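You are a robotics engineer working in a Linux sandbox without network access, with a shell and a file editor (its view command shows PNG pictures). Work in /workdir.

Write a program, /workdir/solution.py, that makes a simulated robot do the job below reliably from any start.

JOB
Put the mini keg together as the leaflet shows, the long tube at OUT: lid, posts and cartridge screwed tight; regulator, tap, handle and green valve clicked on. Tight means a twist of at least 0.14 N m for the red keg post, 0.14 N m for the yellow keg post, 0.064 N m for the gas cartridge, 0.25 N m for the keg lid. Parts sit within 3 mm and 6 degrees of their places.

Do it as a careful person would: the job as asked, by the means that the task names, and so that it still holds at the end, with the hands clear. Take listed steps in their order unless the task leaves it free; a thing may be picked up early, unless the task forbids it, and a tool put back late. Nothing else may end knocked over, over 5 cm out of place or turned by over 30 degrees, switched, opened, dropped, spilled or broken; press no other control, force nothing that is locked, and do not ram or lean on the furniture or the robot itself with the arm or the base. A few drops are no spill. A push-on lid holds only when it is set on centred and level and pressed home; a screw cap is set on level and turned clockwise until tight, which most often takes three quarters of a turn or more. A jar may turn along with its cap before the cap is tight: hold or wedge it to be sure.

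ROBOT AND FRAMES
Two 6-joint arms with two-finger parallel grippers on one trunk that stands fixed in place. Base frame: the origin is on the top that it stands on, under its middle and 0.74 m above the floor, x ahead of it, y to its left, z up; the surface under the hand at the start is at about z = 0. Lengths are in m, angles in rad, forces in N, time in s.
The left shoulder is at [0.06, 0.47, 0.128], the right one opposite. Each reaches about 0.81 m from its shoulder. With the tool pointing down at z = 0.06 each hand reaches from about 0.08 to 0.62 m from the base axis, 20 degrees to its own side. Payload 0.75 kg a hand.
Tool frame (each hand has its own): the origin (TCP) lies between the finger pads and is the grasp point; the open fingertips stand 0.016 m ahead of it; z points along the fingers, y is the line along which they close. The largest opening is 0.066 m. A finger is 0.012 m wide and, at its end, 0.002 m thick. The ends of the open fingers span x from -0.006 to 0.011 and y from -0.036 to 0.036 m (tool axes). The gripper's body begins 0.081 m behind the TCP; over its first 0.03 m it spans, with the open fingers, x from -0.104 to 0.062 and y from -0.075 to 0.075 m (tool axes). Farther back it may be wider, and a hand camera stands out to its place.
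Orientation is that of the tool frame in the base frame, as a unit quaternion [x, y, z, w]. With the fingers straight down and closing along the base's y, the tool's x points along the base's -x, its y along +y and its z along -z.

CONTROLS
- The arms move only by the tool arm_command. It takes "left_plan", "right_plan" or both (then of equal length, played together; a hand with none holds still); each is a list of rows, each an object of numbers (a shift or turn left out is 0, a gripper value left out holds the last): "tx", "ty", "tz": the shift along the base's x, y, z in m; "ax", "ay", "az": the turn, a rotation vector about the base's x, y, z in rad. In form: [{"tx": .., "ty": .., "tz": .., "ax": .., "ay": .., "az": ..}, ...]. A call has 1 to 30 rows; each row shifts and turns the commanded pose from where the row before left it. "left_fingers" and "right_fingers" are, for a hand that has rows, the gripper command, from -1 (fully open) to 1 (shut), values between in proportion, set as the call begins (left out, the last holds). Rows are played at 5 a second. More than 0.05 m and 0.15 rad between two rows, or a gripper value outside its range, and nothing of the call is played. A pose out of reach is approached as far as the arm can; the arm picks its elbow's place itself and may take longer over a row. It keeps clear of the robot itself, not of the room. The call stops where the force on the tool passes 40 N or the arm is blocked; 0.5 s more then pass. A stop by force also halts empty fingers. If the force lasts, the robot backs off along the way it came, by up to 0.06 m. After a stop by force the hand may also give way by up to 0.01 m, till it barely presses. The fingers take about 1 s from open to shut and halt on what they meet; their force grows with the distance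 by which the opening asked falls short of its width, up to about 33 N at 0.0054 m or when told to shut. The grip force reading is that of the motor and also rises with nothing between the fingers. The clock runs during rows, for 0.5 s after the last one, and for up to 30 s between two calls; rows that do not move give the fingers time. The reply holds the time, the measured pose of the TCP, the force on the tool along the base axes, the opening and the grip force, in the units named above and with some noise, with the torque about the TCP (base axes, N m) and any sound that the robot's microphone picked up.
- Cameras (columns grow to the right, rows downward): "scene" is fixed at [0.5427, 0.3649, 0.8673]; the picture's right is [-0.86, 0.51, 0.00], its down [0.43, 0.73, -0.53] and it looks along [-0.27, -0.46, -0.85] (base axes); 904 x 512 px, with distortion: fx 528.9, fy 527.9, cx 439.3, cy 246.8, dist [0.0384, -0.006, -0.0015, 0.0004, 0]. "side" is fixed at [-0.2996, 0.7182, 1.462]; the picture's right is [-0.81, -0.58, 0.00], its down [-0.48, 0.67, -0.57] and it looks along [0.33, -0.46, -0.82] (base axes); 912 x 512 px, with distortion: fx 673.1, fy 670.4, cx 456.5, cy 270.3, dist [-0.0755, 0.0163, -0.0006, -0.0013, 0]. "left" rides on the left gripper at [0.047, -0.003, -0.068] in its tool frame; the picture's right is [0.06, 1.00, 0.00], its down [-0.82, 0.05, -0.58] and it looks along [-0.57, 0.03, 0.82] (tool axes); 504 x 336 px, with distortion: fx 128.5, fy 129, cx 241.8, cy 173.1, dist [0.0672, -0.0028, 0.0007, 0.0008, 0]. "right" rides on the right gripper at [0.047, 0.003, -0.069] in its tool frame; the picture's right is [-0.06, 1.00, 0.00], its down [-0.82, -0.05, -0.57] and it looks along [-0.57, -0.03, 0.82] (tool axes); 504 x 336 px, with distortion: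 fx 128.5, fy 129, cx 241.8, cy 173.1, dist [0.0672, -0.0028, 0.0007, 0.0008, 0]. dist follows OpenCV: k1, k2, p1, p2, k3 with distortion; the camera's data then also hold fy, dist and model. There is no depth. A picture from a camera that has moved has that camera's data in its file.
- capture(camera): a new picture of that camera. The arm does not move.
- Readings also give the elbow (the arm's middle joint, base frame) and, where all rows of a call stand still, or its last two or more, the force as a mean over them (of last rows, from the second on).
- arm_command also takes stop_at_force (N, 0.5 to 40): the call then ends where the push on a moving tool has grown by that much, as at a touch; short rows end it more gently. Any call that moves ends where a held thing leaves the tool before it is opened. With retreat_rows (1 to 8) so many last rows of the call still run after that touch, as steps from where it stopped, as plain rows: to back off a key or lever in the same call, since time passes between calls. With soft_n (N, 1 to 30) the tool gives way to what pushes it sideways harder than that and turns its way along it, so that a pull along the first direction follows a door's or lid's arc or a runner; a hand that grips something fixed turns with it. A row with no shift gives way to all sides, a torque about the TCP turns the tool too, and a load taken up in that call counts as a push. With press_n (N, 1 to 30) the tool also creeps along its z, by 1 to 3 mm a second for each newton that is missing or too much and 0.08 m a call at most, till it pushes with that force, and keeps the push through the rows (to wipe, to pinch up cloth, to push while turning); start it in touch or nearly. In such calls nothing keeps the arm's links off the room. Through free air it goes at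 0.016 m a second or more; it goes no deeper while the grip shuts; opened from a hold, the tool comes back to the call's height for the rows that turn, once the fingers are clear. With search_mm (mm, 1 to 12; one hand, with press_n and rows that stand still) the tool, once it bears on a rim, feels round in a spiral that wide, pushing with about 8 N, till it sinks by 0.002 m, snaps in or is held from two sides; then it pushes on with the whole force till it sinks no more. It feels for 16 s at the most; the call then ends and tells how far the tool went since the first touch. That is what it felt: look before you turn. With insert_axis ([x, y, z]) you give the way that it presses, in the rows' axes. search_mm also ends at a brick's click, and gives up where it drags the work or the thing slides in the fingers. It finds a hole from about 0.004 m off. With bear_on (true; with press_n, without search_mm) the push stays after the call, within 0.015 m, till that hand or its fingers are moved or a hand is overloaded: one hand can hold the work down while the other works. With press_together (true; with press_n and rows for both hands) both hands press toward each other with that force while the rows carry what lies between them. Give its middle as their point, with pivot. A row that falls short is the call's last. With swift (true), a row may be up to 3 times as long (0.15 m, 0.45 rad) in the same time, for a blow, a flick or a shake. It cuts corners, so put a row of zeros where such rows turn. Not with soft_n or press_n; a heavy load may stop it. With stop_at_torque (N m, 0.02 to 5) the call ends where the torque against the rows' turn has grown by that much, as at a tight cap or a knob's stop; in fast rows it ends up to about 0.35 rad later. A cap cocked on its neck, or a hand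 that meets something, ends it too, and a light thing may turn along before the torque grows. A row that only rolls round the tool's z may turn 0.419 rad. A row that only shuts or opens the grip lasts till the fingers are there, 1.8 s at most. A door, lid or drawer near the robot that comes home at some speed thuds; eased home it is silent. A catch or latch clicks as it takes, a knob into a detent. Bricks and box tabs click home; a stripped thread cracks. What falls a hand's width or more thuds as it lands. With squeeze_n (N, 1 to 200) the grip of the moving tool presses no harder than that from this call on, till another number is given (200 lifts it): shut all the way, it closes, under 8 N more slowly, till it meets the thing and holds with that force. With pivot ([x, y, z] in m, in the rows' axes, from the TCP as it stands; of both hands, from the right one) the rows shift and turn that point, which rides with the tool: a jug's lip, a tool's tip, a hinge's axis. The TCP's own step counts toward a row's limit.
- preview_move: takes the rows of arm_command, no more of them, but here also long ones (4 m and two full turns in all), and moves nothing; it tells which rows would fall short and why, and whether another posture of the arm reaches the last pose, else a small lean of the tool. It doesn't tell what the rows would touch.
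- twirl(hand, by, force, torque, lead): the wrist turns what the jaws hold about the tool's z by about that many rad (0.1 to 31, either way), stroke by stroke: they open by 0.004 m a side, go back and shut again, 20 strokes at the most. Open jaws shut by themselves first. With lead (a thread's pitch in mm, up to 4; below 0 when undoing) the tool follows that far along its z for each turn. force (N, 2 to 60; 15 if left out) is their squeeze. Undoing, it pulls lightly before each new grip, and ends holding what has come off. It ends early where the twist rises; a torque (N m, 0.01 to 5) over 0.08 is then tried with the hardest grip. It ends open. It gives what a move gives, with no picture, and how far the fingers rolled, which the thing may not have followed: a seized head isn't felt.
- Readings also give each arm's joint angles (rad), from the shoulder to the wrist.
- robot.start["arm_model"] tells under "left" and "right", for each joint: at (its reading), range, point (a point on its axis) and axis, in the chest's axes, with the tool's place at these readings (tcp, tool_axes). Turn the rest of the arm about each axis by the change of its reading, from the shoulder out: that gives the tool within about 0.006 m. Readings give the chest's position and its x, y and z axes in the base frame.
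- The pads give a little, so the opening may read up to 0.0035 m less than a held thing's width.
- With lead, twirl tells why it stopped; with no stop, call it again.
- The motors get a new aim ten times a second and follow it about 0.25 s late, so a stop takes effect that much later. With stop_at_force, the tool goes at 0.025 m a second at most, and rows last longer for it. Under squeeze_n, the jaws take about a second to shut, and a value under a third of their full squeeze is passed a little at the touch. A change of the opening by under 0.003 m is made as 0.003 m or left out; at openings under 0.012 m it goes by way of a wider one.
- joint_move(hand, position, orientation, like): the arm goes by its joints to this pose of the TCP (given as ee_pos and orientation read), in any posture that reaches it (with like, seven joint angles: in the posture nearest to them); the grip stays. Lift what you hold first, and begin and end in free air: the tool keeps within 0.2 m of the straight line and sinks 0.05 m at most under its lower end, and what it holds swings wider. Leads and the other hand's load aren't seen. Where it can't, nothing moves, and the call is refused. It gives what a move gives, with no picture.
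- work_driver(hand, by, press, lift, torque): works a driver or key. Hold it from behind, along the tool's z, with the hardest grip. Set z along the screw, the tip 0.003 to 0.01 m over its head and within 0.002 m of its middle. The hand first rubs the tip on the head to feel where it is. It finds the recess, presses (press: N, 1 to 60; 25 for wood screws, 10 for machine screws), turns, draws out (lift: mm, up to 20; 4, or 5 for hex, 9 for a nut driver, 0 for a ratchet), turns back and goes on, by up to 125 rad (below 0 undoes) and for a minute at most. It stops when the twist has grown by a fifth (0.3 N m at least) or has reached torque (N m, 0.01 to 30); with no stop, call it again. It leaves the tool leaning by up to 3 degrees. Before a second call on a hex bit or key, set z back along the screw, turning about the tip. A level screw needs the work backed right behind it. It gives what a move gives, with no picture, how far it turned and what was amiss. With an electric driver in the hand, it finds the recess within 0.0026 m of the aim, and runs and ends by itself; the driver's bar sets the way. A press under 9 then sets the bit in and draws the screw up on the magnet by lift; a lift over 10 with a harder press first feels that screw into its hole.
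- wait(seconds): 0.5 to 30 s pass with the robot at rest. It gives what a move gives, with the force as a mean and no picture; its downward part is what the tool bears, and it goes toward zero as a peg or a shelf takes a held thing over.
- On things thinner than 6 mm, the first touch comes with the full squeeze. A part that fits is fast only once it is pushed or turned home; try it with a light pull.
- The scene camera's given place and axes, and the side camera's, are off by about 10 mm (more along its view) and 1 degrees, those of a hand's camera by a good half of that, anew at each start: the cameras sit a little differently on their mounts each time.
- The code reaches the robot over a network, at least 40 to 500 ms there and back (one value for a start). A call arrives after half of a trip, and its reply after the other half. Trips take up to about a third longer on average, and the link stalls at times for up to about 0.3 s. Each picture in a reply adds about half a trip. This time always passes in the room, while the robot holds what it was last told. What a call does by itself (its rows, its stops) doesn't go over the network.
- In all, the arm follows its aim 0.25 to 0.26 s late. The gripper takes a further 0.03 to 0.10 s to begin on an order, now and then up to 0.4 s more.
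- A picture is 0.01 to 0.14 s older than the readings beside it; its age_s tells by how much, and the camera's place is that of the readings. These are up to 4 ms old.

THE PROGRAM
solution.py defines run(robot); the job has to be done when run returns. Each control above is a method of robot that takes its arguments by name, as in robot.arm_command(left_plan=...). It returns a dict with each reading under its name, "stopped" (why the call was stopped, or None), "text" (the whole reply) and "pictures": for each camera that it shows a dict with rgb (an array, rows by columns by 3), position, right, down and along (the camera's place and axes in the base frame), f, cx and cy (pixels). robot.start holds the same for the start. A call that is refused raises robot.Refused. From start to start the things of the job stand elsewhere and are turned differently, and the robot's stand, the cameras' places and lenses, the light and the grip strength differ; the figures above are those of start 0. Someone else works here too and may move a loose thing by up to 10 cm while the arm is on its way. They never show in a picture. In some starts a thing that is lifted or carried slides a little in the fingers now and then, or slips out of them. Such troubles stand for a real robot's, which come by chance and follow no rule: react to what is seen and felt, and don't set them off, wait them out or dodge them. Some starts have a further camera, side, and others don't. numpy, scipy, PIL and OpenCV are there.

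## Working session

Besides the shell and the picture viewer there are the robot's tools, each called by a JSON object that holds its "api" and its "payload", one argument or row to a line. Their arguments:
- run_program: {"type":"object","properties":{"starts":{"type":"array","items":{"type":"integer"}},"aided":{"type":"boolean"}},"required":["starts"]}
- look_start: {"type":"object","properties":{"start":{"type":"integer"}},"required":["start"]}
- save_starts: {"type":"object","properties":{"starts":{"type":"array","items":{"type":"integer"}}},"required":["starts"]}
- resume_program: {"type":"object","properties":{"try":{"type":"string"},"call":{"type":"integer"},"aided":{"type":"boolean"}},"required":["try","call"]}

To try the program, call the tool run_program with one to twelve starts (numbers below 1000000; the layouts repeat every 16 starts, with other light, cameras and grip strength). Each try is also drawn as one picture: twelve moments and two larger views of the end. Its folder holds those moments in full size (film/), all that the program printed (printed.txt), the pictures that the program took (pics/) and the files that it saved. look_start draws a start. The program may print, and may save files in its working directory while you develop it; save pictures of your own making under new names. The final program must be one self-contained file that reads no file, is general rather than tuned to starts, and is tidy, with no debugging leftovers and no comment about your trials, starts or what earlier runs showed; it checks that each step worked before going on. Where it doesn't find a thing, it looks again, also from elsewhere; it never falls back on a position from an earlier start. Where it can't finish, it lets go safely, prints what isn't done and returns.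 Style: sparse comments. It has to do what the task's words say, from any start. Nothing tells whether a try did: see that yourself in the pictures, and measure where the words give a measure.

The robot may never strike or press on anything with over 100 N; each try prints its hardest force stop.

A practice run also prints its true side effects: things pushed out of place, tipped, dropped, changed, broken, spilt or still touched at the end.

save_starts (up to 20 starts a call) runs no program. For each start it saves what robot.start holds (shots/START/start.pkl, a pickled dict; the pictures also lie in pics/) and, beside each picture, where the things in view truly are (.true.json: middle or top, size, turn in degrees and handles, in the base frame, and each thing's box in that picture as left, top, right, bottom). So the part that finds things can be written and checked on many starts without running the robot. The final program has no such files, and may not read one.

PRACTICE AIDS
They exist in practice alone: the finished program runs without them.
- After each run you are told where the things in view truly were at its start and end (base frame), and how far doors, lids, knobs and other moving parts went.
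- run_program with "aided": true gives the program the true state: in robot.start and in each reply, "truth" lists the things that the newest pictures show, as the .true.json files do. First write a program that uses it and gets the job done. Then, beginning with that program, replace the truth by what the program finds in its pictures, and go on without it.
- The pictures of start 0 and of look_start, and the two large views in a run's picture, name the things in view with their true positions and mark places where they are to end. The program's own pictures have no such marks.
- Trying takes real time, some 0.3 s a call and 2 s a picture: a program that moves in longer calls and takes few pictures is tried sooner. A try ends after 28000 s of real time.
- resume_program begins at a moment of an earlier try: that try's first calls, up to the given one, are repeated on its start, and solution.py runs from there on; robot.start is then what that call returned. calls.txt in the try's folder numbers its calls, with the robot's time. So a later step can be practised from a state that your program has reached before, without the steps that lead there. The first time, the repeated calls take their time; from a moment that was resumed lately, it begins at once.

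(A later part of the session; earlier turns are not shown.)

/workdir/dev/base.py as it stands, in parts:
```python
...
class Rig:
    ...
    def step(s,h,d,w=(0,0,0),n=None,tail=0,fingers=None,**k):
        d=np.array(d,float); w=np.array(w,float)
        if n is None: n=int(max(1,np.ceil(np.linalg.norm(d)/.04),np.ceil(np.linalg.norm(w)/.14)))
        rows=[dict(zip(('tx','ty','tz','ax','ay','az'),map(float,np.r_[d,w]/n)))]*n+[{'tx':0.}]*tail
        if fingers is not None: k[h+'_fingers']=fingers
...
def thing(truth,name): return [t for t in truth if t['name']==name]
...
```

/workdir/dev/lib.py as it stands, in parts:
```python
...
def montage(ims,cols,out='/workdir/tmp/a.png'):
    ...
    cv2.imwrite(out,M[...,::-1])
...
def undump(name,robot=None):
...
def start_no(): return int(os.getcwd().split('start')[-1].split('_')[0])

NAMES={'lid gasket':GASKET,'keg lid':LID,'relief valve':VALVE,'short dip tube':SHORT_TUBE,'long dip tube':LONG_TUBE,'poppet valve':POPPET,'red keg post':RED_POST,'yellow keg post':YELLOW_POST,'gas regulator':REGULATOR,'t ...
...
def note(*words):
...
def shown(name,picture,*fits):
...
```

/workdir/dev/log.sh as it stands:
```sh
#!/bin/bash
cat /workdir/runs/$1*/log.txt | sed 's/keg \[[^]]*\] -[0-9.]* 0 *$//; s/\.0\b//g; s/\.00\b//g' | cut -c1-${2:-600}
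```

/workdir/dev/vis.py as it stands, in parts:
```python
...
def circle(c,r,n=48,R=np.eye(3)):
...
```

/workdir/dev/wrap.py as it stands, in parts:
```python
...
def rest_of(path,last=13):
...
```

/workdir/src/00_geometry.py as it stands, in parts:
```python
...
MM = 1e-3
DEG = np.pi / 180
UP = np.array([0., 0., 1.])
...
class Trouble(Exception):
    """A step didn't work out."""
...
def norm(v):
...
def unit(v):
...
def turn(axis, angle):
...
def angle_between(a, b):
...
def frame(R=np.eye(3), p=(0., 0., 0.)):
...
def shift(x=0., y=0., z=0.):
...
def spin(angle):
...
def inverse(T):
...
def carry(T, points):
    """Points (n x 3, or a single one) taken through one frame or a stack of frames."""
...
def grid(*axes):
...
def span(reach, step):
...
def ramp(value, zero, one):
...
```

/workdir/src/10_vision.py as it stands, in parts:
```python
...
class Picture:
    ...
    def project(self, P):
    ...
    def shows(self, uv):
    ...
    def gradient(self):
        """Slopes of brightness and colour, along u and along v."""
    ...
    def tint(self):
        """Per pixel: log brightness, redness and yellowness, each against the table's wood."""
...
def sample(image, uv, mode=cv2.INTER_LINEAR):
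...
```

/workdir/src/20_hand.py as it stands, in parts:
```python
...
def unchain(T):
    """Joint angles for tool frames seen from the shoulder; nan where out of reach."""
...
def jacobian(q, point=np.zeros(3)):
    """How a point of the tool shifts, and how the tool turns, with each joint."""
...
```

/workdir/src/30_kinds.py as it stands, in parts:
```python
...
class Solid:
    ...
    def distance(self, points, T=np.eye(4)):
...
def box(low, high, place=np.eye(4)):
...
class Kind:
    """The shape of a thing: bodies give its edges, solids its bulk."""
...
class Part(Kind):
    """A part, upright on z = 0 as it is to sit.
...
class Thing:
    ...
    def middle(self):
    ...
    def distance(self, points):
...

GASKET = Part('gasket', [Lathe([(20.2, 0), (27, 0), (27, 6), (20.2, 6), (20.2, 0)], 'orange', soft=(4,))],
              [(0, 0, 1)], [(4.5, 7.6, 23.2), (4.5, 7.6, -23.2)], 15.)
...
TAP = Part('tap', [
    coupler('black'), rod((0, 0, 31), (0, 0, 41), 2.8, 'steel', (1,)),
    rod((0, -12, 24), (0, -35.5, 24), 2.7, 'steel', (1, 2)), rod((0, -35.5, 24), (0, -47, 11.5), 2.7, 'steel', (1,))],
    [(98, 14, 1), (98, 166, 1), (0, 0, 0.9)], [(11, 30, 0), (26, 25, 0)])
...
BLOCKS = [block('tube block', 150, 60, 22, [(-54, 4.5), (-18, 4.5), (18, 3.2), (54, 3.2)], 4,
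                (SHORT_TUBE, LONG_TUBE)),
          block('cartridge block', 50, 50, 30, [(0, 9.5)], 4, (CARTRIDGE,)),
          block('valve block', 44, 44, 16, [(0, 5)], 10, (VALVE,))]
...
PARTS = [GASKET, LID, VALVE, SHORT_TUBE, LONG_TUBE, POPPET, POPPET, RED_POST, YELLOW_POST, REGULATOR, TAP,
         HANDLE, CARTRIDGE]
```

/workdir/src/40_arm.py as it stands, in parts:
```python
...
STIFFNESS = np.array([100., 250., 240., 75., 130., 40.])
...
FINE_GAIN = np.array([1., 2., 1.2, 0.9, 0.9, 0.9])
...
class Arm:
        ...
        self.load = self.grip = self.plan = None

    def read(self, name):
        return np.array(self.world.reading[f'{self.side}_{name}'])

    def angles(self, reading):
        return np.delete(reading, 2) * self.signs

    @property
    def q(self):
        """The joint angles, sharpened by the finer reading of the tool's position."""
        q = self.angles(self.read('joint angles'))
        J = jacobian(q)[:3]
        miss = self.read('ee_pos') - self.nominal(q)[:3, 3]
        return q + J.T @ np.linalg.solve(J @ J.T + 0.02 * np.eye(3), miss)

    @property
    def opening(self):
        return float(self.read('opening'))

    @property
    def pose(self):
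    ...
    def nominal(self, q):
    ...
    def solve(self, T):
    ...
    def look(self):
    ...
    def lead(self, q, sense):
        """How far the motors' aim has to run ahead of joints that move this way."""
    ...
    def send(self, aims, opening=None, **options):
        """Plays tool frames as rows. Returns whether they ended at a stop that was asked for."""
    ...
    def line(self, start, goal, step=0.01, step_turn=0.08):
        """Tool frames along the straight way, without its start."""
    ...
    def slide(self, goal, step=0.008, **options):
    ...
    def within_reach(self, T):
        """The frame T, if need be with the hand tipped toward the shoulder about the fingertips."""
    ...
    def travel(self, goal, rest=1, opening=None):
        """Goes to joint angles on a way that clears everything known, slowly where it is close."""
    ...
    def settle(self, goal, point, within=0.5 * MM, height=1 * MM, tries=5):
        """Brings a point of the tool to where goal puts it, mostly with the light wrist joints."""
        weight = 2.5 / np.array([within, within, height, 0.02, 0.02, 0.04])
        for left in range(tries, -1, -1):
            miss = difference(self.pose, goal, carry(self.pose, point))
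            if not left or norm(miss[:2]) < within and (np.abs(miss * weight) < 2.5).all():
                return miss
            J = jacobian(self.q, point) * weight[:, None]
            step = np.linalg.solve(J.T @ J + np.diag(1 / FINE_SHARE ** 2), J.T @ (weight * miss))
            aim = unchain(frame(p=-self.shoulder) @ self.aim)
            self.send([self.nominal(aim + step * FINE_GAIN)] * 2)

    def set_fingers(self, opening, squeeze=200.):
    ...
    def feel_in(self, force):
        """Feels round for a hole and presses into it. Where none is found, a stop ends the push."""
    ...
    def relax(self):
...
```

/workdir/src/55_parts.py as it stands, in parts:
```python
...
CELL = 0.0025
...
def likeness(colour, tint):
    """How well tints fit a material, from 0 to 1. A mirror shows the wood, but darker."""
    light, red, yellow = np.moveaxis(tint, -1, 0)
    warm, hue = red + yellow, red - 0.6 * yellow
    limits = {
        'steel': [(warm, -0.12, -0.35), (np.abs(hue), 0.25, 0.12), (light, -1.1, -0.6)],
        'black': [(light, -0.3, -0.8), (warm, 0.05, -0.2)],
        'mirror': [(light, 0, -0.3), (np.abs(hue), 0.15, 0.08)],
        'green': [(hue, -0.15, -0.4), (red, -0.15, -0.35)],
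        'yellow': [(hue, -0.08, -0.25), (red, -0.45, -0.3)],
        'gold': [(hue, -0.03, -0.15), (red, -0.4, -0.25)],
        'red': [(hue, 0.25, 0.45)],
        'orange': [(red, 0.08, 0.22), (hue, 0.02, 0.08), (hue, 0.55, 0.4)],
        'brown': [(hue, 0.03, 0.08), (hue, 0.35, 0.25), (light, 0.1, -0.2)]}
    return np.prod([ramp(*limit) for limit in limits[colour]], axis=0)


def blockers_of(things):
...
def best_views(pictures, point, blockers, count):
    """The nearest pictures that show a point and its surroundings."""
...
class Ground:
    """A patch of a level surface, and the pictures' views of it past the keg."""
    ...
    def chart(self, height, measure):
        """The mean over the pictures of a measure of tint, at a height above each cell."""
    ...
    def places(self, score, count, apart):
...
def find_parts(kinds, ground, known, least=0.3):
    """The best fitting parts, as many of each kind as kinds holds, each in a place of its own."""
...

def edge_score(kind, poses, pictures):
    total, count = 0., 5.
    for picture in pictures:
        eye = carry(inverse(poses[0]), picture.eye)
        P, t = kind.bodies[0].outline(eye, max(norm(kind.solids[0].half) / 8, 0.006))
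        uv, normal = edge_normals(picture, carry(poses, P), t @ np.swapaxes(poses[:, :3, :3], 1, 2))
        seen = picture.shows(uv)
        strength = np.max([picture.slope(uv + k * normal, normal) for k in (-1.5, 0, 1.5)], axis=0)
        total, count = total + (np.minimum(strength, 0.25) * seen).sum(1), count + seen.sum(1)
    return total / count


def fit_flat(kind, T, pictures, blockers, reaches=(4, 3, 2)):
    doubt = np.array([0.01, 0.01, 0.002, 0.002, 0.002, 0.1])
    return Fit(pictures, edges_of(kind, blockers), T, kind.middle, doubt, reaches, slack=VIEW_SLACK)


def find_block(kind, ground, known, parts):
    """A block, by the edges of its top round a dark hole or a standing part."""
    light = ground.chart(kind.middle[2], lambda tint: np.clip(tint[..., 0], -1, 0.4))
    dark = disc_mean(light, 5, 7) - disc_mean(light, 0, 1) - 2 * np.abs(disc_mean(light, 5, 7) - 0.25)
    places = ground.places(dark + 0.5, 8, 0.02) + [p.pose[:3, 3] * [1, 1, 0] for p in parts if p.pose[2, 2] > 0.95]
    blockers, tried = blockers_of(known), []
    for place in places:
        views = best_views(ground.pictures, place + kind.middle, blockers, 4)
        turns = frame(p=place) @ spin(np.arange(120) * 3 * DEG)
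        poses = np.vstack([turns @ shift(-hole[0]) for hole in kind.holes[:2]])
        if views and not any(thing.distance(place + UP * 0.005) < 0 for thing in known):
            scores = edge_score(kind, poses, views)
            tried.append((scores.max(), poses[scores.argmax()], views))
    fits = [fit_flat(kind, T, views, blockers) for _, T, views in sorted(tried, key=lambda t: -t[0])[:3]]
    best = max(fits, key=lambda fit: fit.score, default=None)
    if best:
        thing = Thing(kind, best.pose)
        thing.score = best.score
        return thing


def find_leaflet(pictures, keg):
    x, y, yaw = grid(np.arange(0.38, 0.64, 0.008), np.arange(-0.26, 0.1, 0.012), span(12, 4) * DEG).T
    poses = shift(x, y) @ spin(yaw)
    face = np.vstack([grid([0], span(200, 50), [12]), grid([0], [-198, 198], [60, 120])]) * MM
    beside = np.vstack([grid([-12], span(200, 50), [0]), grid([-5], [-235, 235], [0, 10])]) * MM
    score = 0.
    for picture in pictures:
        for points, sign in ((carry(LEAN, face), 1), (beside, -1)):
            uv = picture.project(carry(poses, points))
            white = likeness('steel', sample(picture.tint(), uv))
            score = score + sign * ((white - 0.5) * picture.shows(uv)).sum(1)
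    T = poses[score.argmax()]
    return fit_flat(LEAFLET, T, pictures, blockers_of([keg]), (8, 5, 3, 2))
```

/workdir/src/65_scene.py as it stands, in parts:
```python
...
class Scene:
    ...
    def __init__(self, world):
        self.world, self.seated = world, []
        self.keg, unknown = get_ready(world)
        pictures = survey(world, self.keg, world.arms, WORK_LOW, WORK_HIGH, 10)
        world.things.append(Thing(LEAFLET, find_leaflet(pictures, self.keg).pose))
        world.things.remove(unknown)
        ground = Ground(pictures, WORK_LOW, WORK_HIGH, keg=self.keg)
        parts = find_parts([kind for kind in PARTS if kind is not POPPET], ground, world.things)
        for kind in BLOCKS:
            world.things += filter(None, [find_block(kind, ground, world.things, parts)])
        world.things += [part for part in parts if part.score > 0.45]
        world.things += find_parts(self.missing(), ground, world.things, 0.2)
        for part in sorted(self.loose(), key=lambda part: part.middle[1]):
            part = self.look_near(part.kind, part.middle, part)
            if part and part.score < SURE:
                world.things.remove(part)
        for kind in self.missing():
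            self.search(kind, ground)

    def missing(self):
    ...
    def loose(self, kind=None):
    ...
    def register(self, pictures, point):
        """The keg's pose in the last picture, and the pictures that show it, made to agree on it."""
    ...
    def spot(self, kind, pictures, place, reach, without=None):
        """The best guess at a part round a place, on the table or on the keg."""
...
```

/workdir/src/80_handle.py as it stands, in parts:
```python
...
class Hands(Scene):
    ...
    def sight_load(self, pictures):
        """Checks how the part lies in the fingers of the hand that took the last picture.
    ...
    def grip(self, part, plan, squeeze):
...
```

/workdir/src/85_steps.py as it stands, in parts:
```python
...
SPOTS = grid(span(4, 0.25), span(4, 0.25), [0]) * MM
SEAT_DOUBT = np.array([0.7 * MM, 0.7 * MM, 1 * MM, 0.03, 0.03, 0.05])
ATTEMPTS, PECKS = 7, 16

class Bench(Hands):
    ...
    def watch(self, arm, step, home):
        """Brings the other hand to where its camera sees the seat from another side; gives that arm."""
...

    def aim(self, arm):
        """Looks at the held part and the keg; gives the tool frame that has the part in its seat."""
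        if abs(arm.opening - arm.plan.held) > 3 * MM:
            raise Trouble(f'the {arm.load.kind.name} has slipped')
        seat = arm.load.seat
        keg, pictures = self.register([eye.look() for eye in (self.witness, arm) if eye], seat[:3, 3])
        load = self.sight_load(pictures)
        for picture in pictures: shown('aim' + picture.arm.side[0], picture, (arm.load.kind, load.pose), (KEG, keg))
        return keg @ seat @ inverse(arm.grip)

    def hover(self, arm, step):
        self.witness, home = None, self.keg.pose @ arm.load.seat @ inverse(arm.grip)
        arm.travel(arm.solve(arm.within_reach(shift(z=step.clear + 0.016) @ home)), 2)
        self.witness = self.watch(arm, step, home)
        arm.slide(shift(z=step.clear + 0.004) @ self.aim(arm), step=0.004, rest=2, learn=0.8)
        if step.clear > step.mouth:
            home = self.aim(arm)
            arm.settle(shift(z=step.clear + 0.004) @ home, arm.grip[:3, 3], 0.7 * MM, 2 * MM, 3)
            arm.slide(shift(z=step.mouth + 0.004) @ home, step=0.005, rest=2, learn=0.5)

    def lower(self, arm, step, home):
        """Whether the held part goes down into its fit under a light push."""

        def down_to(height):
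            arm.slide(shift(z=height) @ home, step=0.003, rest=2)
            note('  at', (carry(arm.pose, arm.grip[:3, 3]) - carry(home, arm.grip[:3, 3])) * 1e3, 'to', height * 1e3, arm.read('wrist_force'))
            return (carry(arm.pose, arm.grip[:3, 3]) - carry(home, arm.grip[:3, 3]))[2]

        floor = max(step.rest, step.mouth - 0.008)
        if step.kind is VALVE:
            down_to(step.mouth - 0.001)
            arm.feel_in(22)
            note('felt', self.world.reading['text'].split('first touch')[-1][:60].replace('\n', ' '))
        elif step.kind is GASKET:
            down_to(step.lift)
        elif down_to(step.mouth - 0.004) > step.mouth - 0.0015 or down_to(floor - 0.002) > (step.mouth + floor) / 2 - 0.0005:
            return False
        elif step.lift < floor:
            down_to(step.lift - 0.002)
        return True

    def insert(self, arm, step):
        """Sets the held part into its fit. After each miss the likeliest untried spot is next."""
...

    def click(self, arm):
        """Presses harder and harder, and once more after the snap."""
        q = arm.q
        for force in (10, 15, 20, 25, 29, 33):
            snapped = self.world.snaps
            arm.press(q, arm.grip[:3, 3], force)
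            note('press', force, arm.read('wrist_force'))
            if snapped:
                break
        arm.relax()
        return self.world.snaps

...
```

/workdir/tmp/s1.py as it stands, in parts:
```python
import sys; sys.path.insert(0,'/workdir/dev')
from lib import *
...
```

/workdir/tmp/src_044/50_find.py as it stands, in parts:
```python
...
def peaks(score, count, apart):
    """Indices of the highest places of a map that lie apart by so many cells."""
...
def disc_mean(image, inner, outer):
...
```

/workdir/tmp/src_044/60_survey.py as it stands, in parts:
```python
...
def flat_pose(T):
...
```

```bash
cd /workdir; python3 tmp/s1.py 041_start56 041_start57 041_start58 041_start59; cat > tmp/s4.py <<'E'
import sys; sys.path.insert(0,'/workdir/dev')
from lib import *
ims=[]
for f in sorted(glob.glob('tmp/sv_*.pkl')):
    S=undump(f); xs=np.arange(.7,0,-.0016); ys=np.arange(.56,0.0,-.0016)
    cells=grid(xs,ys,[0]).reshape(len(xs),-1,3); tot=0; W=1e-9
    for p in S['pics']:
        uv=p.project(cells.astype(np.float32)); w=(p.shows(uv)*(np.maximum(-unit(cells-p.eye)[...,2],0))**6/norm(cells-p.eye)**3)[...,None]; tot=tot+w*sample(p.rgb,uv); W=W+w
    im=np.ascontiguousarray((tot/W).astype(np.uint8))
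    for y in (.2,.3,.4): cv2.line(im,(int((.56-y)/.0016),0),(int((.56-y)/.0016),12),(0,255,0),1)
    for t in S['truth']:
        if t['name'] in NAMES: cv2.circle(im,(int((.56-t['centre'][1])/.0016),int((.7-t['centre'][0])/.0016)),12,(0,255,0),1)
    cv2.putText(im,f[-6:-4],(3,25),0,.6,(255,255,255),2); ims.append(im)
montage(ims,5)
E
python3 tmp/s4.py
```

```text
041_start56 20
041_start57 18
041_start58 20
041_start59 22
```

View /workdir/tmp/a.png

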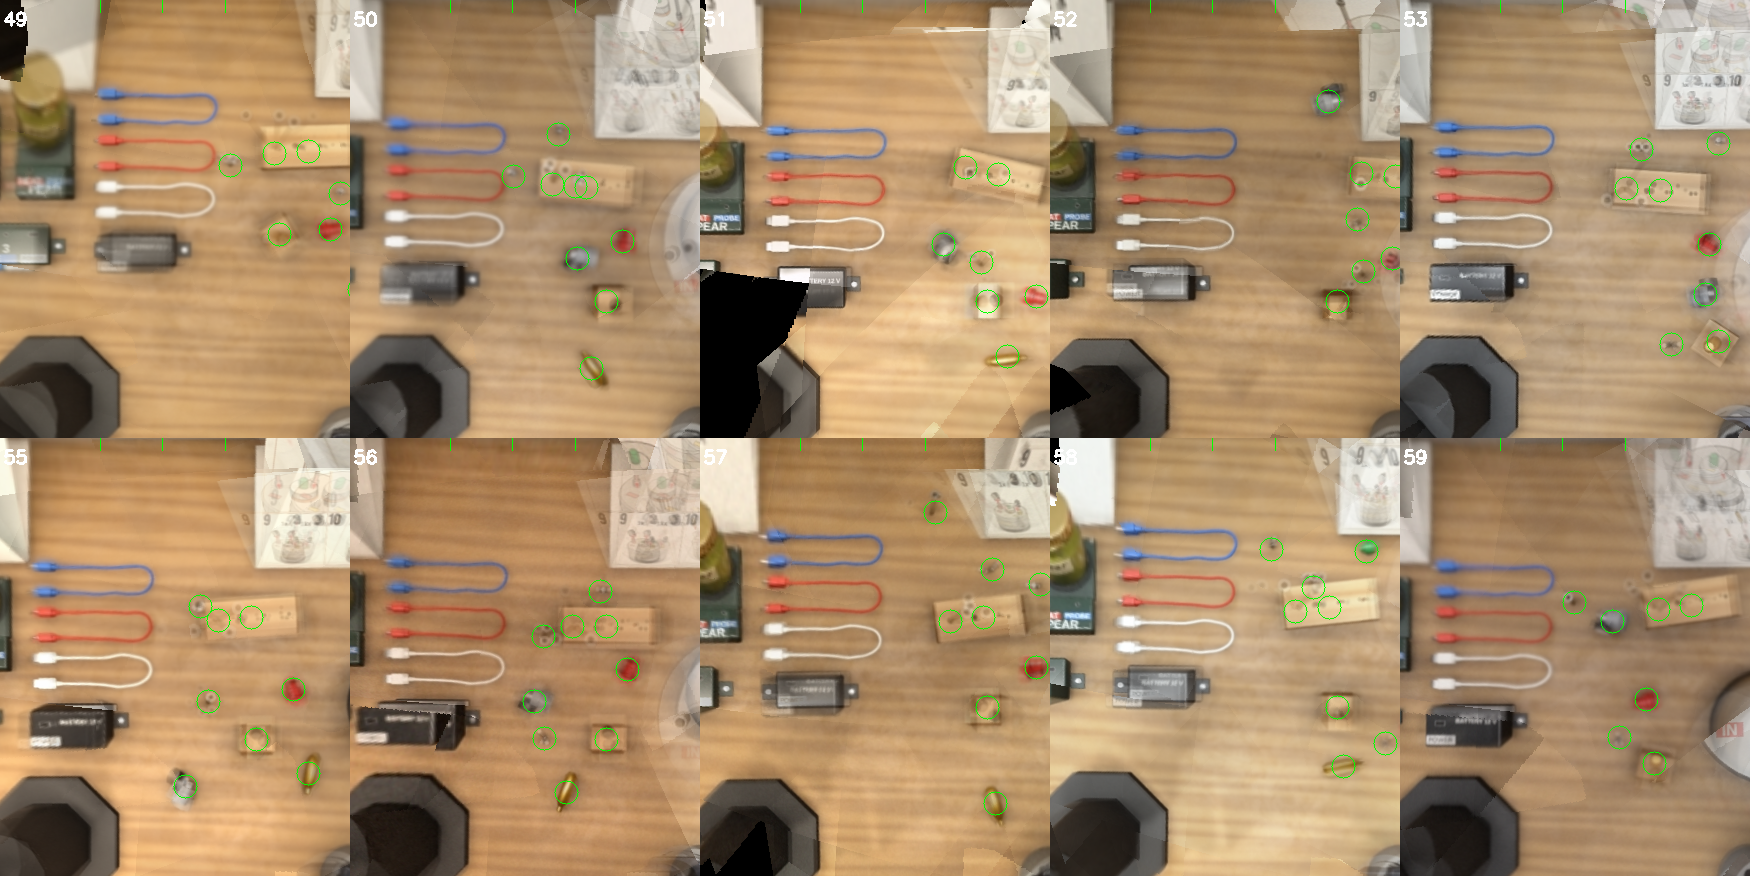

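```bash
cd /workdir; sed -n 1,22p src/50_find.py; cat > tmp/s5.py <<'E'
import sys; sys.path.insert(0,'/workdir/dev')
from lib import *
def blue(tint): return ramp(tint[...,1]+tint[...,2],-0.9,-1.3)
ims=[]
for f in sorted(glob.glob('tmp/sv_*.pkl')):
    S=undump(f); g=Ground(S['pics'],np.array([.3,.15]),np.array([.7,.6]))
    c=g.chart(.002,blue); ims.append(cv2.resize(np.uint8(255*np.clip(c,0,1))[::-1,::-1],None,fx=2,fy=2,interpolation=0)[...,None].repeat(3,2))
    i,j=np.nonzero(c>.3); print(f[-6:-4],c.max().round(2),len(i),g.xs[i].min(),g.xs[i].max(),g.ys[j].min(),g.ys[j].max())
S=undump('tmp/sv_041_start58.pkl')
for z in (0,.02,.035,.05,.065):
    xs=np.arange(.4,.2,-.000625); ys=np.arange(.52,.295,-.000625); cells=grid(xs,ys,[z]).reshape(len(xs),-1,3); tot=0; W=1e-9
    for p in S['pics']:
        uv=p.project(cells.astype(np.float32)); w=(p.shows(uv)/norm(cells-p.eye)**5)[...,None]; tot=tot+w*sample(p.rgb,uv); W=W+w
    ims.append((tot/W).astype(np.uint8))
montage(ims,5)
E
python3 tmp/s5.py
```

```text
# ---------------------------------------------------------------- finding things

WORK_LOW, WORK_HIGH = np.array([0.04, -0.58]), np.array([0.63, 0.335])
GAZE = unit(np.array([-0.27, 0., 1.]))


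def peaks(score, count, apart):
    """Indices of the highest places of a map that lie apart by so many cells."""
    score, found = score.copy(), []
    for _ in range(count):
        i, j = np.unravel_index(score.argmax(), score.shape)
        found.append((i, j))
        score[max(i - apart, 0):i + apart + 1, max(j - apart, 0):j + apart + 1] = -np.inf
    return found


def disc_mean(image, inner, outer):
    r = norm(grid(span(outer, 1), span(outer, 1))).reshape(2 * round(outer) + 1, -1)
    kernel = ((r >= inner) & (r <= outer)).astype(np.float32)
    return cv2.filter2D(image.astype(np.float32), -1, kernel / kernel.sum())


49 0.76 112 0.5025000000000002 0.5550000000000002 0.3650000000000002 0.40000000000000024
50 0.84 84 0.4550000000000001 0.5075000000000002 0.4700000000000003 0.49500000000000033
51 0.82 102 0.4475000000000001 0.49500000000000016 0.4125000000000002 0.4500000000000003
52 0.91 110 0.4475000000000001 0.49750000000000016 0.4125000000000002 0.4500000000000003
53 0.86 111 0.4525000000000001 0.5025000000000002 0.4650000000000003 0.5000000000000003
55 0.94 124 0.4500000000000001 0.5000000000000002 0.46750000000000025 0.5050000000000003
56 0.91 149 0.4550000000000001 0.5100000000000002 0.4600000000000003 0.4975000000000003
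57 0.69 70 0.49500000000000016 0.5500000000000003 0.4175000000000002 0.4450000000000003
58 0.66 89 0.5100000000000002 0.5600000000000003 0.4125000000000002 0.44750000000000023
59 0.81 90 0.4500000000000001 0.5000000000000002 0.4700000000000003 0.4975000000000003
```

View /workdir/tmp/a.png

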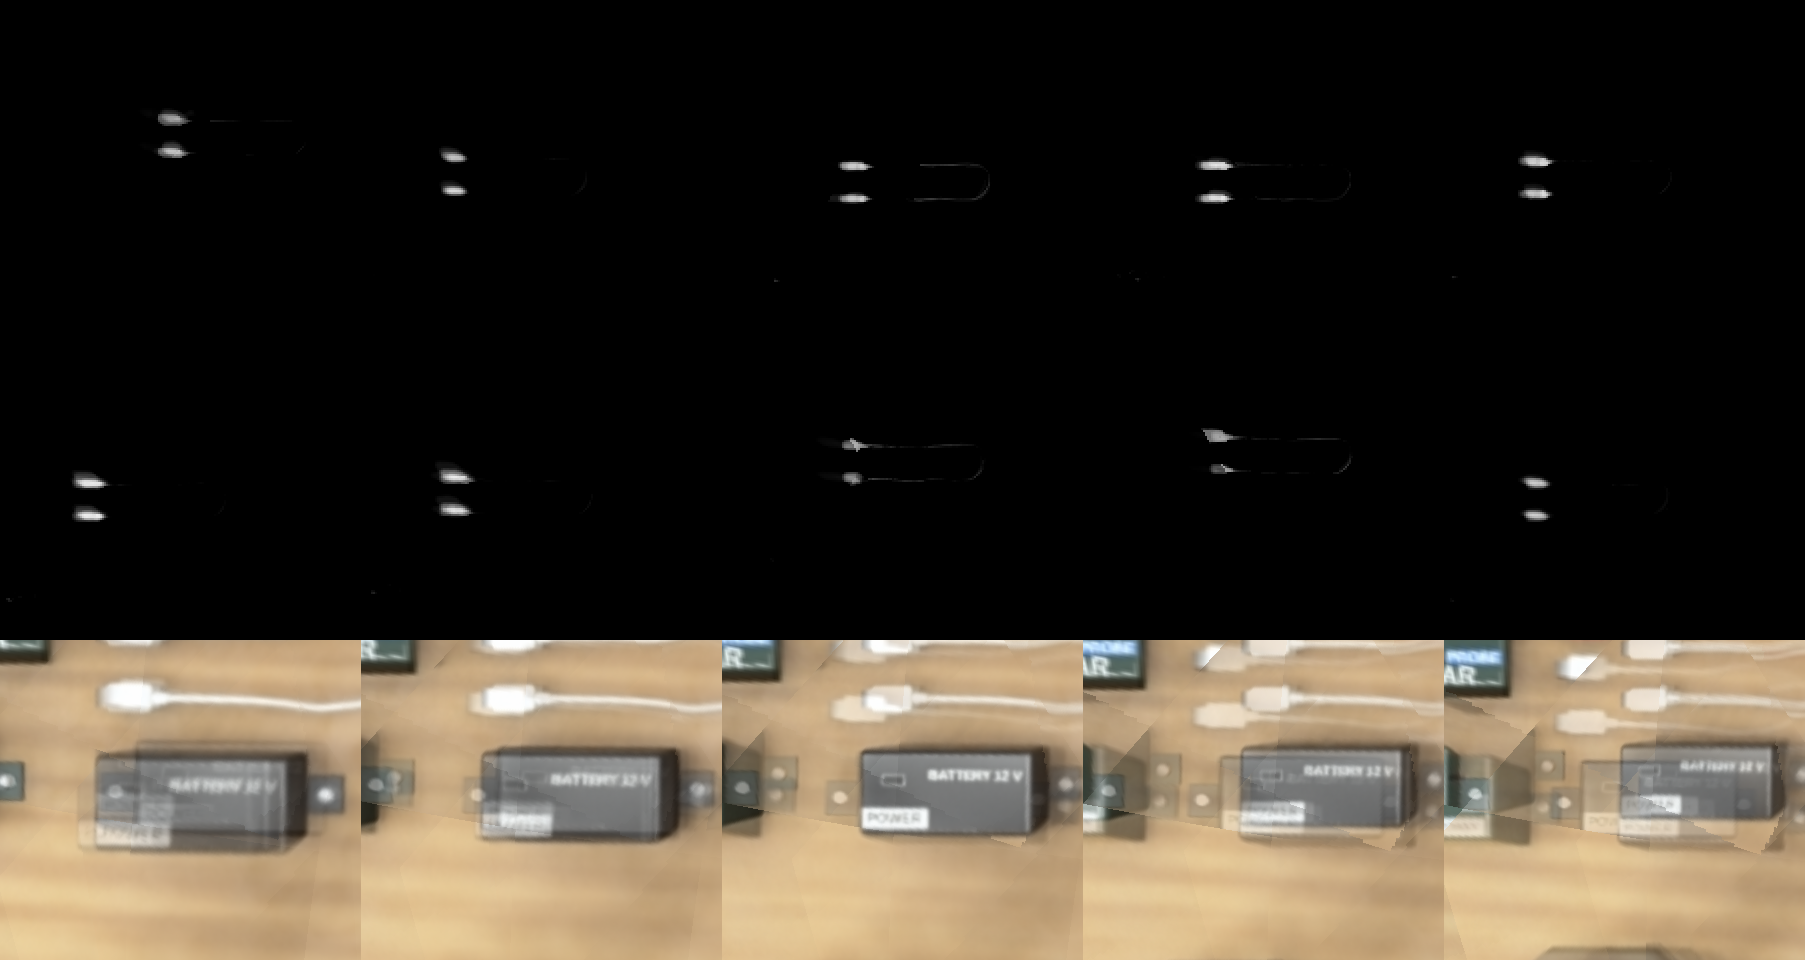

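```bash
cd /workdir; cat > dev/ed.py <<'E'
def sub(f,a,b,n=1):
    f='/workdir/src/'+f; s=open(f).read(); assert s.count(a)>=1,(f,a); open(f,'w').write(s.replace(a,b,n))
def between(f,a,b,new):
    f='/workdir/src/'+f; s=open(f).read(); i=s.index(a); j=s.index(b,i) if b else len(s); open(f,'w').write(s[:i]+new+s[j:])
E
python3 - <<'E'
import sys; sys.path.insert(0,'dev')
from ed import *
sub('30_kinds.py','''GASKET = Part(''','''# Another job's battery, leads, jar and leaflet, from between the plugs of its blue lead.
OTHER_KIT = Kind('other kit', [], [
    box((-260, -110, 0), (-194, 8, 39)), box((-240, -132, 0), (-214, 30, 9)), box((-183, -170, 0), (29, 30, 9)),
    box((-260, 45, 0), (300, 300, 140)), box((10, 25, 0), (300, 300, 300))])

GASKET = Part(''')
sub('55_parts.py',"""        'red': [""","""        'blue': [(warm, -0.9, -1.3)],
        'red': [""")
between('55_parts.py','def edge_score(','def fit_flat','')
between('55_parts.py','def find_block(','def find_leaflet','''def find_block(kind, ground, known):
    """A wooden block, by its top, which is lighter than the table."""
    light = ground.chart(kind.middle[2], lambda tint: np.clip(tint[..., 0], -0.3, 0.4))
    wood = ground.chart(kind.middle[2], lambda tint: likeness('wood', tint))
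    slopes, cells = np.clip(np.gradient(light), -0.05, 0.05), grid(span(36, 1), span(36, 1), [0]) * CELL
    yaws, scores = np.arange(0, 180, 3) * DEG, []
    for yaw in yaws:
        top = ramp((np.abs(cells @ turn(Z, yaw)) - kind.solids[0].half)[:, :2].max(1), CELL, -CELL).reshape(73, 73)
        edges = np.gradient(top)
        score = sum(cv2.filter2D(slope, -1, edge) for slope, edge in zip(slopes, edges)) / np.hypot(*edges).sum()
        scores.append(20 * score * cv2.filter2D(wood, -1, top / top.sum()))
    blockers, fits = blockers_of(known), []
    for i, j in peaks(np.max(scores, axis=0), 5, 8):
        T = shift(ground.xs[i], ground.ys[j]) @ spin(yaws[np.argmax([score[i, j] for score in scores])])
        views = best_views(ground.pictures, carry(T, kind.middle), blockers, 4)
        if views and all(thing.distance(T[:3, 3] + UP * 0.005) > 0.015 for thing in known):
            for fit in (fit_flat(kind, T @ spin(yaw), views, blockers) for yaw in (0, np.pi)):
                fits.append((fit.score + max(score[i, j] for score in scores), fit.pose))
    score, pose = max(fits, key=lambda fit: fit[0], default=(0, None))
    note('block', kind.name, sorted([round(f[0], 2) for f in fits])[::-1])
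    return [Thing(kind, pose)] if score > 0.6 else []


def find_other_kit(pictures):
    ground = Ground(pictures, (0.3, 0.2), (0.7, 0.6))
    blue = disc_mean(ground.chart(0.006, lambda tint: likeness('blue', tint)), 0, 3)
    pair = np.roll(blue, 8, 0) + np.roll(blue, -8, 0) - blue
    return [Thing(OTHER_KIT, frame(p=place)) for place in ground.places(pair - 0.15, 1, 0)]


''')
sub('55_parts.py',"""        'black': [""","""        'wood': [(np.abs(warm), 0.4, 0.25), (np.abs(hue), 0.12, 0.06), (light, -0.2, 0)],
        'black': [""")
between('65_scene.py','        world.things.remove(unknown)','        for part in sorted(self.loose()','''        world.things += find_other_kit(pictures)
        world.things.remove(unknown)
        ground = Ground(pictures, WORK_LOW, WORK_HIGH, keg=self.keg)
        for kind in BLOCKS:
            world.things += find_block(kind, ground, world.things)
        world.things += find_parts(PARTS, ground, world.things, 0.2)
''')
E
cat > tmp/s3.py <<'E'
import sys; sys.path.insert(0,'/workdir/dev')
from lib import *
import lib
lib.note=lambda *a:print('   ',*a[1:2],[float(x) for x in a[2]][:6:2],end='')
for f in sys.argv[1:]:
    S=undump(f); B=S['B']; world=B.world; t0=time.time(); pics=S['pics']; old={t.kind:t for t in world.things if len(t.kind.holes)}
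    world.things=[t for t in world.things if not isinstance(t.kind,Part) and not len(t.kind.holes) and t.kind is not OTHER_KIT]
    world.things+=find_other_kit(pics); kit=world.things[-1].pose[:2,3]
    ground=Ground(pics,WORK_LOW,WORK_HIGH,keg=B.keg)
    for kind in BLOCKS: world.things += find_block(kind, ground, world.things)
    print(); out=[]
    world.things += find_parts(PARTS, ground, world.things, 0.2)
    for p in world.things[4:]:
        if len(p.kind.holes): out.append(f'[{norm(p.middle-old[p.kind].middle)*1e3:.0f}]' if p.kind in old else '[new]'); continue
        d=min([norm(p.middle[:2]-t['centre'][:2]) for t in S['truth'] if NAMES.get(t['name']) is p.kind] or [9]); out.append(f'{p.kind.name[:4]}{p.score*100:.0f}'+(f' OFF{d*1e3:.0f}' if d>(.02 if p.kind is TAP else .011) else ''))
    print(f[-6:-4],round(time.time()-t0),kit.round(3),' '.join(out),[k.name for k in B.missing()],flush=True)
E
python3 tmp/s3.py tmp/sv_039* > tmp/o1 2>&1 & python3 tmp/s3.py tmp/sv_041* > tmp/o2 2>&1; wait; cat tmp/o1 tmp/o2
```

```text
    tube block [1.71, 0.9, 0.86]    cartridge block [1.66, 0.66, 0.41]    valve block [1.55]
49 19 [0.528 0.383] [0] [0] [0] lid84 shor81 gask80 popp71 red 67 popp67 long65 yell64 hand63 gree61 cart59 regu57 tap57 []
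    tube block [1.68, 0.89, 0.81]    cartridge block [1.65, 0.76, 0.42]    valve block [1.62]
50 18 [0.48 0.48] [0] [0] [2] lid85 shor84 long80 gask76 popp68 red 67 yell66 cart63 hand61 gree59 popp56 tap54 regu50 []
    tube block [1.59, 0.84, 0.79]    cartridge block [1.31, 0.73, 0.42]    valve block [1.6, 0.47, 0.45]
51 18 [0.47  0.433] [1] [0] [0] lid78 long74 gree74 shor71 yell70 cart68 popp68 red 61 hand60 tap58 popp53 regu52 gask47 []
    tube block [1.63, 0.8, 0.73]    cartridge block [1.59, 0.76, 0.38]    valve block [1.53, 0.41]
52 18 [0.47  0.433] [0] [0] [0] lid84 shor80 long75 cart70 hand68 gree68 gask67 popp65 popp63 regu62 yell61 red 57 tap42 []
    tube block [1.52, 0.88, 0.79]    cartridge block [1.37, 0.76, 0.47]    valve block [1.54, 0.41, 0.41]
53 18 [0.475 0.478] [1] [0] [0] lid86 long81 shor77 cart72 gree69 hand69 red 67 popp66 yell63 gask61 regu56 popp56 tap54 []
    tube block [1.68, 0.79, 0.75]    cartridge block [1.61, 0.66]    valve block [1.53, 0.41]
55 18 [0.473 0.485] [0] [0] [0] shor84 long82 lid80 cart76 hand70 gask70 red 68 popp65 yell65 gree63 popp61 tap58 regu46 []
    tube block [1.72, 0.82, 0.79]    cartridge block [1.62, 0.63]    valve block [1.41, 0.41]
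56 19 [0.48 0.48] [0] [0] [0] lid85 cart81 long80 shor72 gree70 red 69 popp68 yell67 gask66 popp63 hand63 tap58 regu58 []
    tube block [1.7, 0.82, 0.78]    cartridge block [1.71, 0.87]    valve block [1.56, 0.49]
57 19 [0.52  0.435] [0] [0] [0] lid86 long84 gask79 cart78 hand66 red 64 gree64 yell63 shor59 tap58 popp56 popp55 regu52 []
    tube block [1.55, 0.81, 0.8]    cartridge block [1.63, 0.73, 0.37]    valve block [1.23, 0.38]
58 18 [0.53  0.428] [0] [0] [0] lid81 long80 cart75 shor69 gree67 red 66 popp63 hand60 yell60 popp56 regu54 tap51 gask37 []
    tube block [1.59, 0.81, 0.78]    cartridge block [1.11, 0.75]    valve block [1.56]
59 19 [0.473 0.483] [1] [439] [114] gask84 lid83 yell68 long67 gree64 hand64 shor63 cart56 red 56 popp54 popp53 regu49 tap46 OFF20 []
```

```bash
cd /workdir; python3 - <<'E'
import sys; sys.path.insert(0,'dev')
from ed import *
sub('40_arm.py','''            aim = unchain(frame(p=-self.shoulder) @ self.aim)
            self.send([self.nominal(aim + step * FINE_GAIN)] * 2)
''','''            self.send([self.nominal(self.aim_angles + step * FINE_GAIN)] * 2)

    def dip(self, point, height, force=None):
        """Takes a point of the tool to a height by the shoulder alone, which keeps it over its spot.

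        With a force it pushes no harder than that; else the way has to be free."""
        for _ in range(8):
            q, aim = self.q, self.aim_angles
            lever = -jacobian(q, point)[2, 1]
            way = (carry(self.pose, point)[2] - height) / lever
            sense = np.sign(way)
            edge = q[1] + self.lead(q, sense)[1]
            most = max(force * lever / STIFFNESS[1], 0.01) if force else np.inf
            if abs(way) * lever < 0.8 * MM or force and (way < 0 or aim[1] - edge > 0.85 * most):
                break
            aim[1] = edge + min(way + sense * max(sense * (aim[1] - edge), 0), most)
            self.send([self.nominal(aim)] * 2)
            if not force and sense * (self.q[1] - q[1]) > 0.002:
                self.trim[int(sense > 0), 1] += 0.8 * (aim - self.q - self.lead(q, sense))[1]
        return carry(self.pose, point)[2]
''')
sub('40_arm.py','''    @property
    def opening(self):''','''    @property
    def aim_angles(self):
        return unchain(frame(p=-self.shoulder) @ self.aim)

    @property
    def opening(self):''')
between('85_steps.py','    def aim(self','    def click(self','''    def aim(self, arm):
        """Looks at the held part and the keg; gives the tool frame that has the part in its seat."""
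        if abs(arm.opening - arm.plan.held) > 3 * MM:
            raise Trouble(f'the {arm.load.kind.name} has slipped')
        seat = arm.load.seat
        keg, pictures = self.register([eye.look() for eye in (self.witness, arm) if eye], seat[:3, 3])
        load = self.sight_load(pictures)
        for picture in pictures: shown('aim' + picture.arm.side[0], picture, (arm.load.kind, load.pose), (KEG, keg))
        return frame((flat_pose(keg) @ seat)[:3, :3], carry(keg, seat[:3, 3])) @ inverse(arm.grip)

    def hover(self, arm, step):
        self.witness, home = None, self.keg.pose @ arm.load.seat @ inverse(arm.grip)
        arm.travel(arm.solve(arm.within_reach(shift(z=step.clear + 0.02) @ home)), 2)
        self.witness = self.watch(arm, step, home)
        arm.slide(shift(z=step.clear + 0.008) @ self.aim(arm), step=0.004, rest=2, learn=0.8)
        if step.clear > step.mouth:
            home = self.aim(arm)
            self.centre(arm, carry(home, arm.grip[:3, 3]) + UP * (step.clear + 0.004), 0.7 * MM)
            arm.slide(shift(z=step.mouth - step.clear + 0.003) @ arm.pose, step=0.005, rest=2, learn=0.5)

    def centre(self, arm, spot, within):
        """Brings the held part's foot to a spot, leaving the hand turned as it is."""
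        foot = arm.grip[:3, 3]
        arm.dip(foot, spot[2])
        return arm.settle(frame(p=spot - carry(arm.pose, foot)) @ arm.pose, foot, within, 1.5 * MM)

    def lower(self, arm, step, level):
        """Whether the held part goes down into its fit under a light push; level is the seat's."""
        foot, floor = arm.grip[:3, 3], max(step.rest, step.mouth - 0.009)
        if step.kind is GASKET:
            return bool(arm.dip(foot, level + step.lift, LIGHT))
        height = arm.dip(foot, level + floor - 0.002, LIGHT) - level
        if step.kind is VALVE:
            arm.feel_in(22)
            note('felt', height * 1e3, self.world.reading['text'].split('first touch')[-1][:60].replace('\\n', ' '))
            return True
        return height < (step.mouth + floor) / 2 - 0.0005

    def insert(self, arm, step):
        """Sets the held part into its fit. After each miss the likeliest untried spot is next."""
        odds, presses = (1 + (norm(SPOTS) / MM) ** 2) ** -2, 0
        hits = np.exp(-(norm(SPOTS[:, None] - SPOTS) / (step.play + 0.3 * MM)) ** 2)
        for _ in range(PECKS):
            home = self.aim(arm)
            if angle_between((arm.pose @ arm.grip)[:3, 2], UP) > (1.5 if step.kind is LONG_TUBE else 3) * DEG:
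                note('upright', angle_between((arm.pose @ arm.grip)[:3, 2], UP) / DEG)
                arm.slide(shift(z=step.mouth + 0.007) @ home, step=0.004, rest=2, learn=0.5)
            aside, foot = SPOTS[(hits @ odds).argmax()], arm.grip[:3, 3]
            seat = carry(home, foot)
            self.centre(arm, seat + aside + UP * (step.mouth + 0.003), 0.3 * MM)
            before = carry(arm.pose, foot) - seat
            inside = self.lower(arm, step, seat[2])
            landed = carry(arm.pose, foot) - seat
            note('try', aside[:2] * 1e3, 'from', before * 1e3, 'to', landed * 1e3, 'mouth', step.mouth * 1e3, arm.read('wrist_force'), inside)
            if inside:
                seen = self.aim(arm)
                note('IN seen', (carry(arm.pose, arm.grip[:3, 3]) - carry(seen, arm.grip[:3, 3])) * 1e3)
                if not step.click or self.click(arm):
                    return self.sink(arm, seat + UP * step.lift)
                presses += 1
            odds = odds * (1 - 0.8 * np.exp(-(norm(SPOTS - landed * [1, 1, 0]) / (step.play + 0.3 * MM)) ** 2))
            arm.dip(foot, seat[2] + step.mouth + 0.007)
            if presses > 2:
                break
        raise Trouble(f'the {step.kind.name} does not go in')

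    def sink(self, arm, spot):
        """Takes the foot of a tube that has found its port on down to a spot."""
        start = arm.pose
        way = carry(start, arm.grip[:3, 3])[2] - spot[2]
        for down in np.linspace(0, way, int(way / 0.025) + 2)[1:] if way > 0.006 else ():
            arm.slide(shift(z=-down) @ start, step=0.005, rest=2, learn=0.5)
            note('sink', (arm.pose[:3, 3] - start[:3, 3]) * 1e3, arm.read('wrist_force'))
        arm.relax()

''')
sub('85_steps.py','ATTEMPTS, PECKS = 7, 16','ATTEMPTS, PECKS, LIGHT = 7, 16, 6.')
E
sed -n 54,57p src/00_geometry.py
cat > solution.py <<'E'
import sys; sys.path.insert(0,'/workdir/dev')
from wrap import *
run=rest_of(*{57:('041_start57/state5.pkl',9),58:('041_start58/state3.pkl',5),56:('041_start56/state4.pkl',7)}[start_no()])
E
python3 tmp/t1.py | head -3
```

```text
def angle_between(a, b):
    return np.arctan2(norm(np.cross(a, b)), np.sum(np.multiply(a, b), -1))

041_start57 poppet left 0.8488190820159792 22.5
watch 5.2 [  47.1 -129.4  116. ] 90.1
route 4 [0.3671 0.3185 1.7585 1.1694 1.3648 1.1504] 0.025284832343200118
```

{"api": "resume_program", "payload": {
  "try": "041_start58",
  "call": 408,
  "aided": true
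}}

```text
start 58: the program ran to its end; ended at 987 s after 99 calls; force stops 0; side effects: none; picture: runs/046_start58/film.png
truly, at the start (base frame, m): mini keg middle [0.414, -0.109, 0.063], turned -166.0 degrees; short dip tube middle [0.461, 0.139, 0.018], turned 143.0 degrees; long dip tube middle [0.422, 0.167, 0.057], turned -84.0 degrees; poppet valve middle [0.212, 0.024, 0.013], turned -109.0 degrees; poppet valve middle [0.521, 0.205, 0.013], turned 97.0 degrees; lid gasket middle [0.136, -0.211, 0.003], turned -19.0 degrees; keg lid middle [0.387, -0.28, 0.007], turned -95.0 degrees; relief valve middle [0.518, 0.054, 0.009], turned 97.0 degrees; red keg post middle [0.234, -0.023, 0.013], turned -170.0 degrees; yellow keg post middle [0.243, -0.176, 0.013], turned -149.0 degrees; gas regulator middle [0.15, -0.11, 0.014], turned -83.0 degrees; tap coupler middle [0.382, -0.42, 0.01], turned -51.0 degrees; tap handle middle [0.243, -0.362, 0.011], turned -40.0 degrees; gas cartridge middle [0.175, 0.091, 0.009], turned -77.0 degrees; pear brew jar middle [0.482, 0.532, 0.061], turned -90.0 degrees; white plug middle [0.399, 0.431, 0.006], turned -180.0 degrees
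truly, at the end (base frame, m): mini keg middle [0.413, -0.109, 0.063], turned -165.0 degrees; short dip tube middle [0.469, -0.095, 0.108], turned 168.0 degrees; long dip tube middle [0.357, -0.124, 0.073], turned 35.0 degrees; poppet valve middle [0.212, 0.024, 0.013], turned -109.0 degrees; poppet valve middle [0.521, 0.205, 0.013], turned 97.0 degrees; lid gasket middle [0.413, -0.109, 0.115], turned -153.0 degrees; keg lid middle [0.413, -0.109, 0.125], turned -61.0 degrees; relief valve middle [0.413, -0.109, 0.137], turned 150.0 degrees; red keg post middle [0.234, -0.023, 0.013], turned -170.0 degrees; yellow keg post middle [0.243, -0.176, 0.013], turned -149.0 degrees; gas regulator middle [0.15, -0.11, 0.014], turned -83.0 degrees; tap coupler middle [0.382, -0.42, 0.01], turned -51.0 degrees; tap handle middle [0.155, -0.305, 0.011], turned 103.0 degrees; gas cartridge middle [0.175, 0.091, 0.009], turned -77.0 degrees; white plug middle [0.359, 0.431, 0.006], turned -180.0 degrees; white plug middle [0.399, 0.431, 0.006], turned -180.0 degrees
```

```bash
cd /workdir; bash dev/log.sh 046_start58 150 | grep -v -E " fit | close | shut | keg " | head -70
```

```text
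 408 ==== short tube left cost 1.52 lean 52.50 depth 11 at [0 -0 35] yaw 225
 420 load 1 0.63 [0 -0 -0.8 0.2 -0.3 -0.3] slid 0.66 [-2 -0.1 0.1 -0.7 150.6 -4.5] 12.30
 421 watch 6.27 [0 -96.2 115.1] 91.48
 424 load 2 0.47 [0.2 -0.1 -0.9 1.2 14.9 -2.2] slid 0.54 [-1.7 -0.1 0.1 -1.9 138 -7.7] 12.30
 427 load 2 0.36 [0.4 -0.1 0.1 1.2 31.2 -2.8] slid 0.53 [-0.1 -0.1 -2.9 1.5 34.9 -5.3] 12.30
 436 try [0 0] from [0.9 -1.5 38] to [-0.1 -1 23] mouth 34 [-5 4.7 0.2] True
 438 load 2 0.52 [-0.3 -0 0.8 2.8 -8.2 -3.5] slid 0.53 [-0.4 -0 0.8 3.6 -30 -3.1] 12.30
 438 IN seen [0.4 -0.4 22.6]
 443 sits short tube 0.43 0.46 67 [0 0.5 0.6 -22.8 -4.4 0.2]
 443 TRUTH short tube [-57.7 -0 108] yaw 167 tilt 0 
 443 SAVED 4 t 882.90
 443 ==== long tube left cost 2.35 lean -52.50 depth 8 at [-0 0 105] yaw 255
 459 load 1 0.74 [-1 -0.1 -0.5 4.1 -7.1 5.8] slid 0.77 [-1.1 -0.1 -0.3 3.2 7.9 3.3] 11.50
 461 watch 5.44 [39.2 -107.8 96.6] 60.47
 464 load 2 0.69 [-0.6 -0.1 -1.3 1.6 -14.6 3] slid 0.69 [-0.8 -0.1 -1 2.1 -22.1 4.7] 11.50
 467 load 2 0.50 [-1.4 -0.2 0.3 1.3 -19.3 3] slid 0.52 [-3.3 -0.2 4.1 3.3 50.1 1.2] 11.50
 477 try [0 0] from [0.9 0.9 105.1] to [4.9 -3 104.5] mouth 104 [-0.4 -1.9 8.8] False
 484 load 2 0.46 [-1.1 -0.1 -0.1 1.2 -6.7 1.8] slid 0.75 [-0.1 -0.2 -2.7 0.2 -47.2 3.9] 11.50
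 484 upright 1.60
 491 try [0 0] from [0.2 0.2 108] to [0.8 -0.3 90.2] mouth 104 [-2 7.5 -2.2] True
 493 load 2 0.46 [-0.2 -0.1 0.7 -1 31.1 -0.9] slid 0.49 [0.2 -0 -0.1 -3.5 82 -1.2] 11.50
 493 IN seen [0.7 -3.2 91.2]
 494 sink [0.1 0.3 -20.5] [0.2 -0.6 2.2]
 495 sink [0.3 -1.4 -34] [-3.7 7.5 9.2]
 496 sink [-0.8 0.2 -69.9] [-0.6 0.7 0.8]
 501 sits long tube 0.38 0.36 68 [-0 -0 -0.3 4.3 -3.9 -0.1]
 501 TRUTH long tube [58 -0 73] yaw 35 tilt 0 
 501 SAVED 5 t 970.50
```

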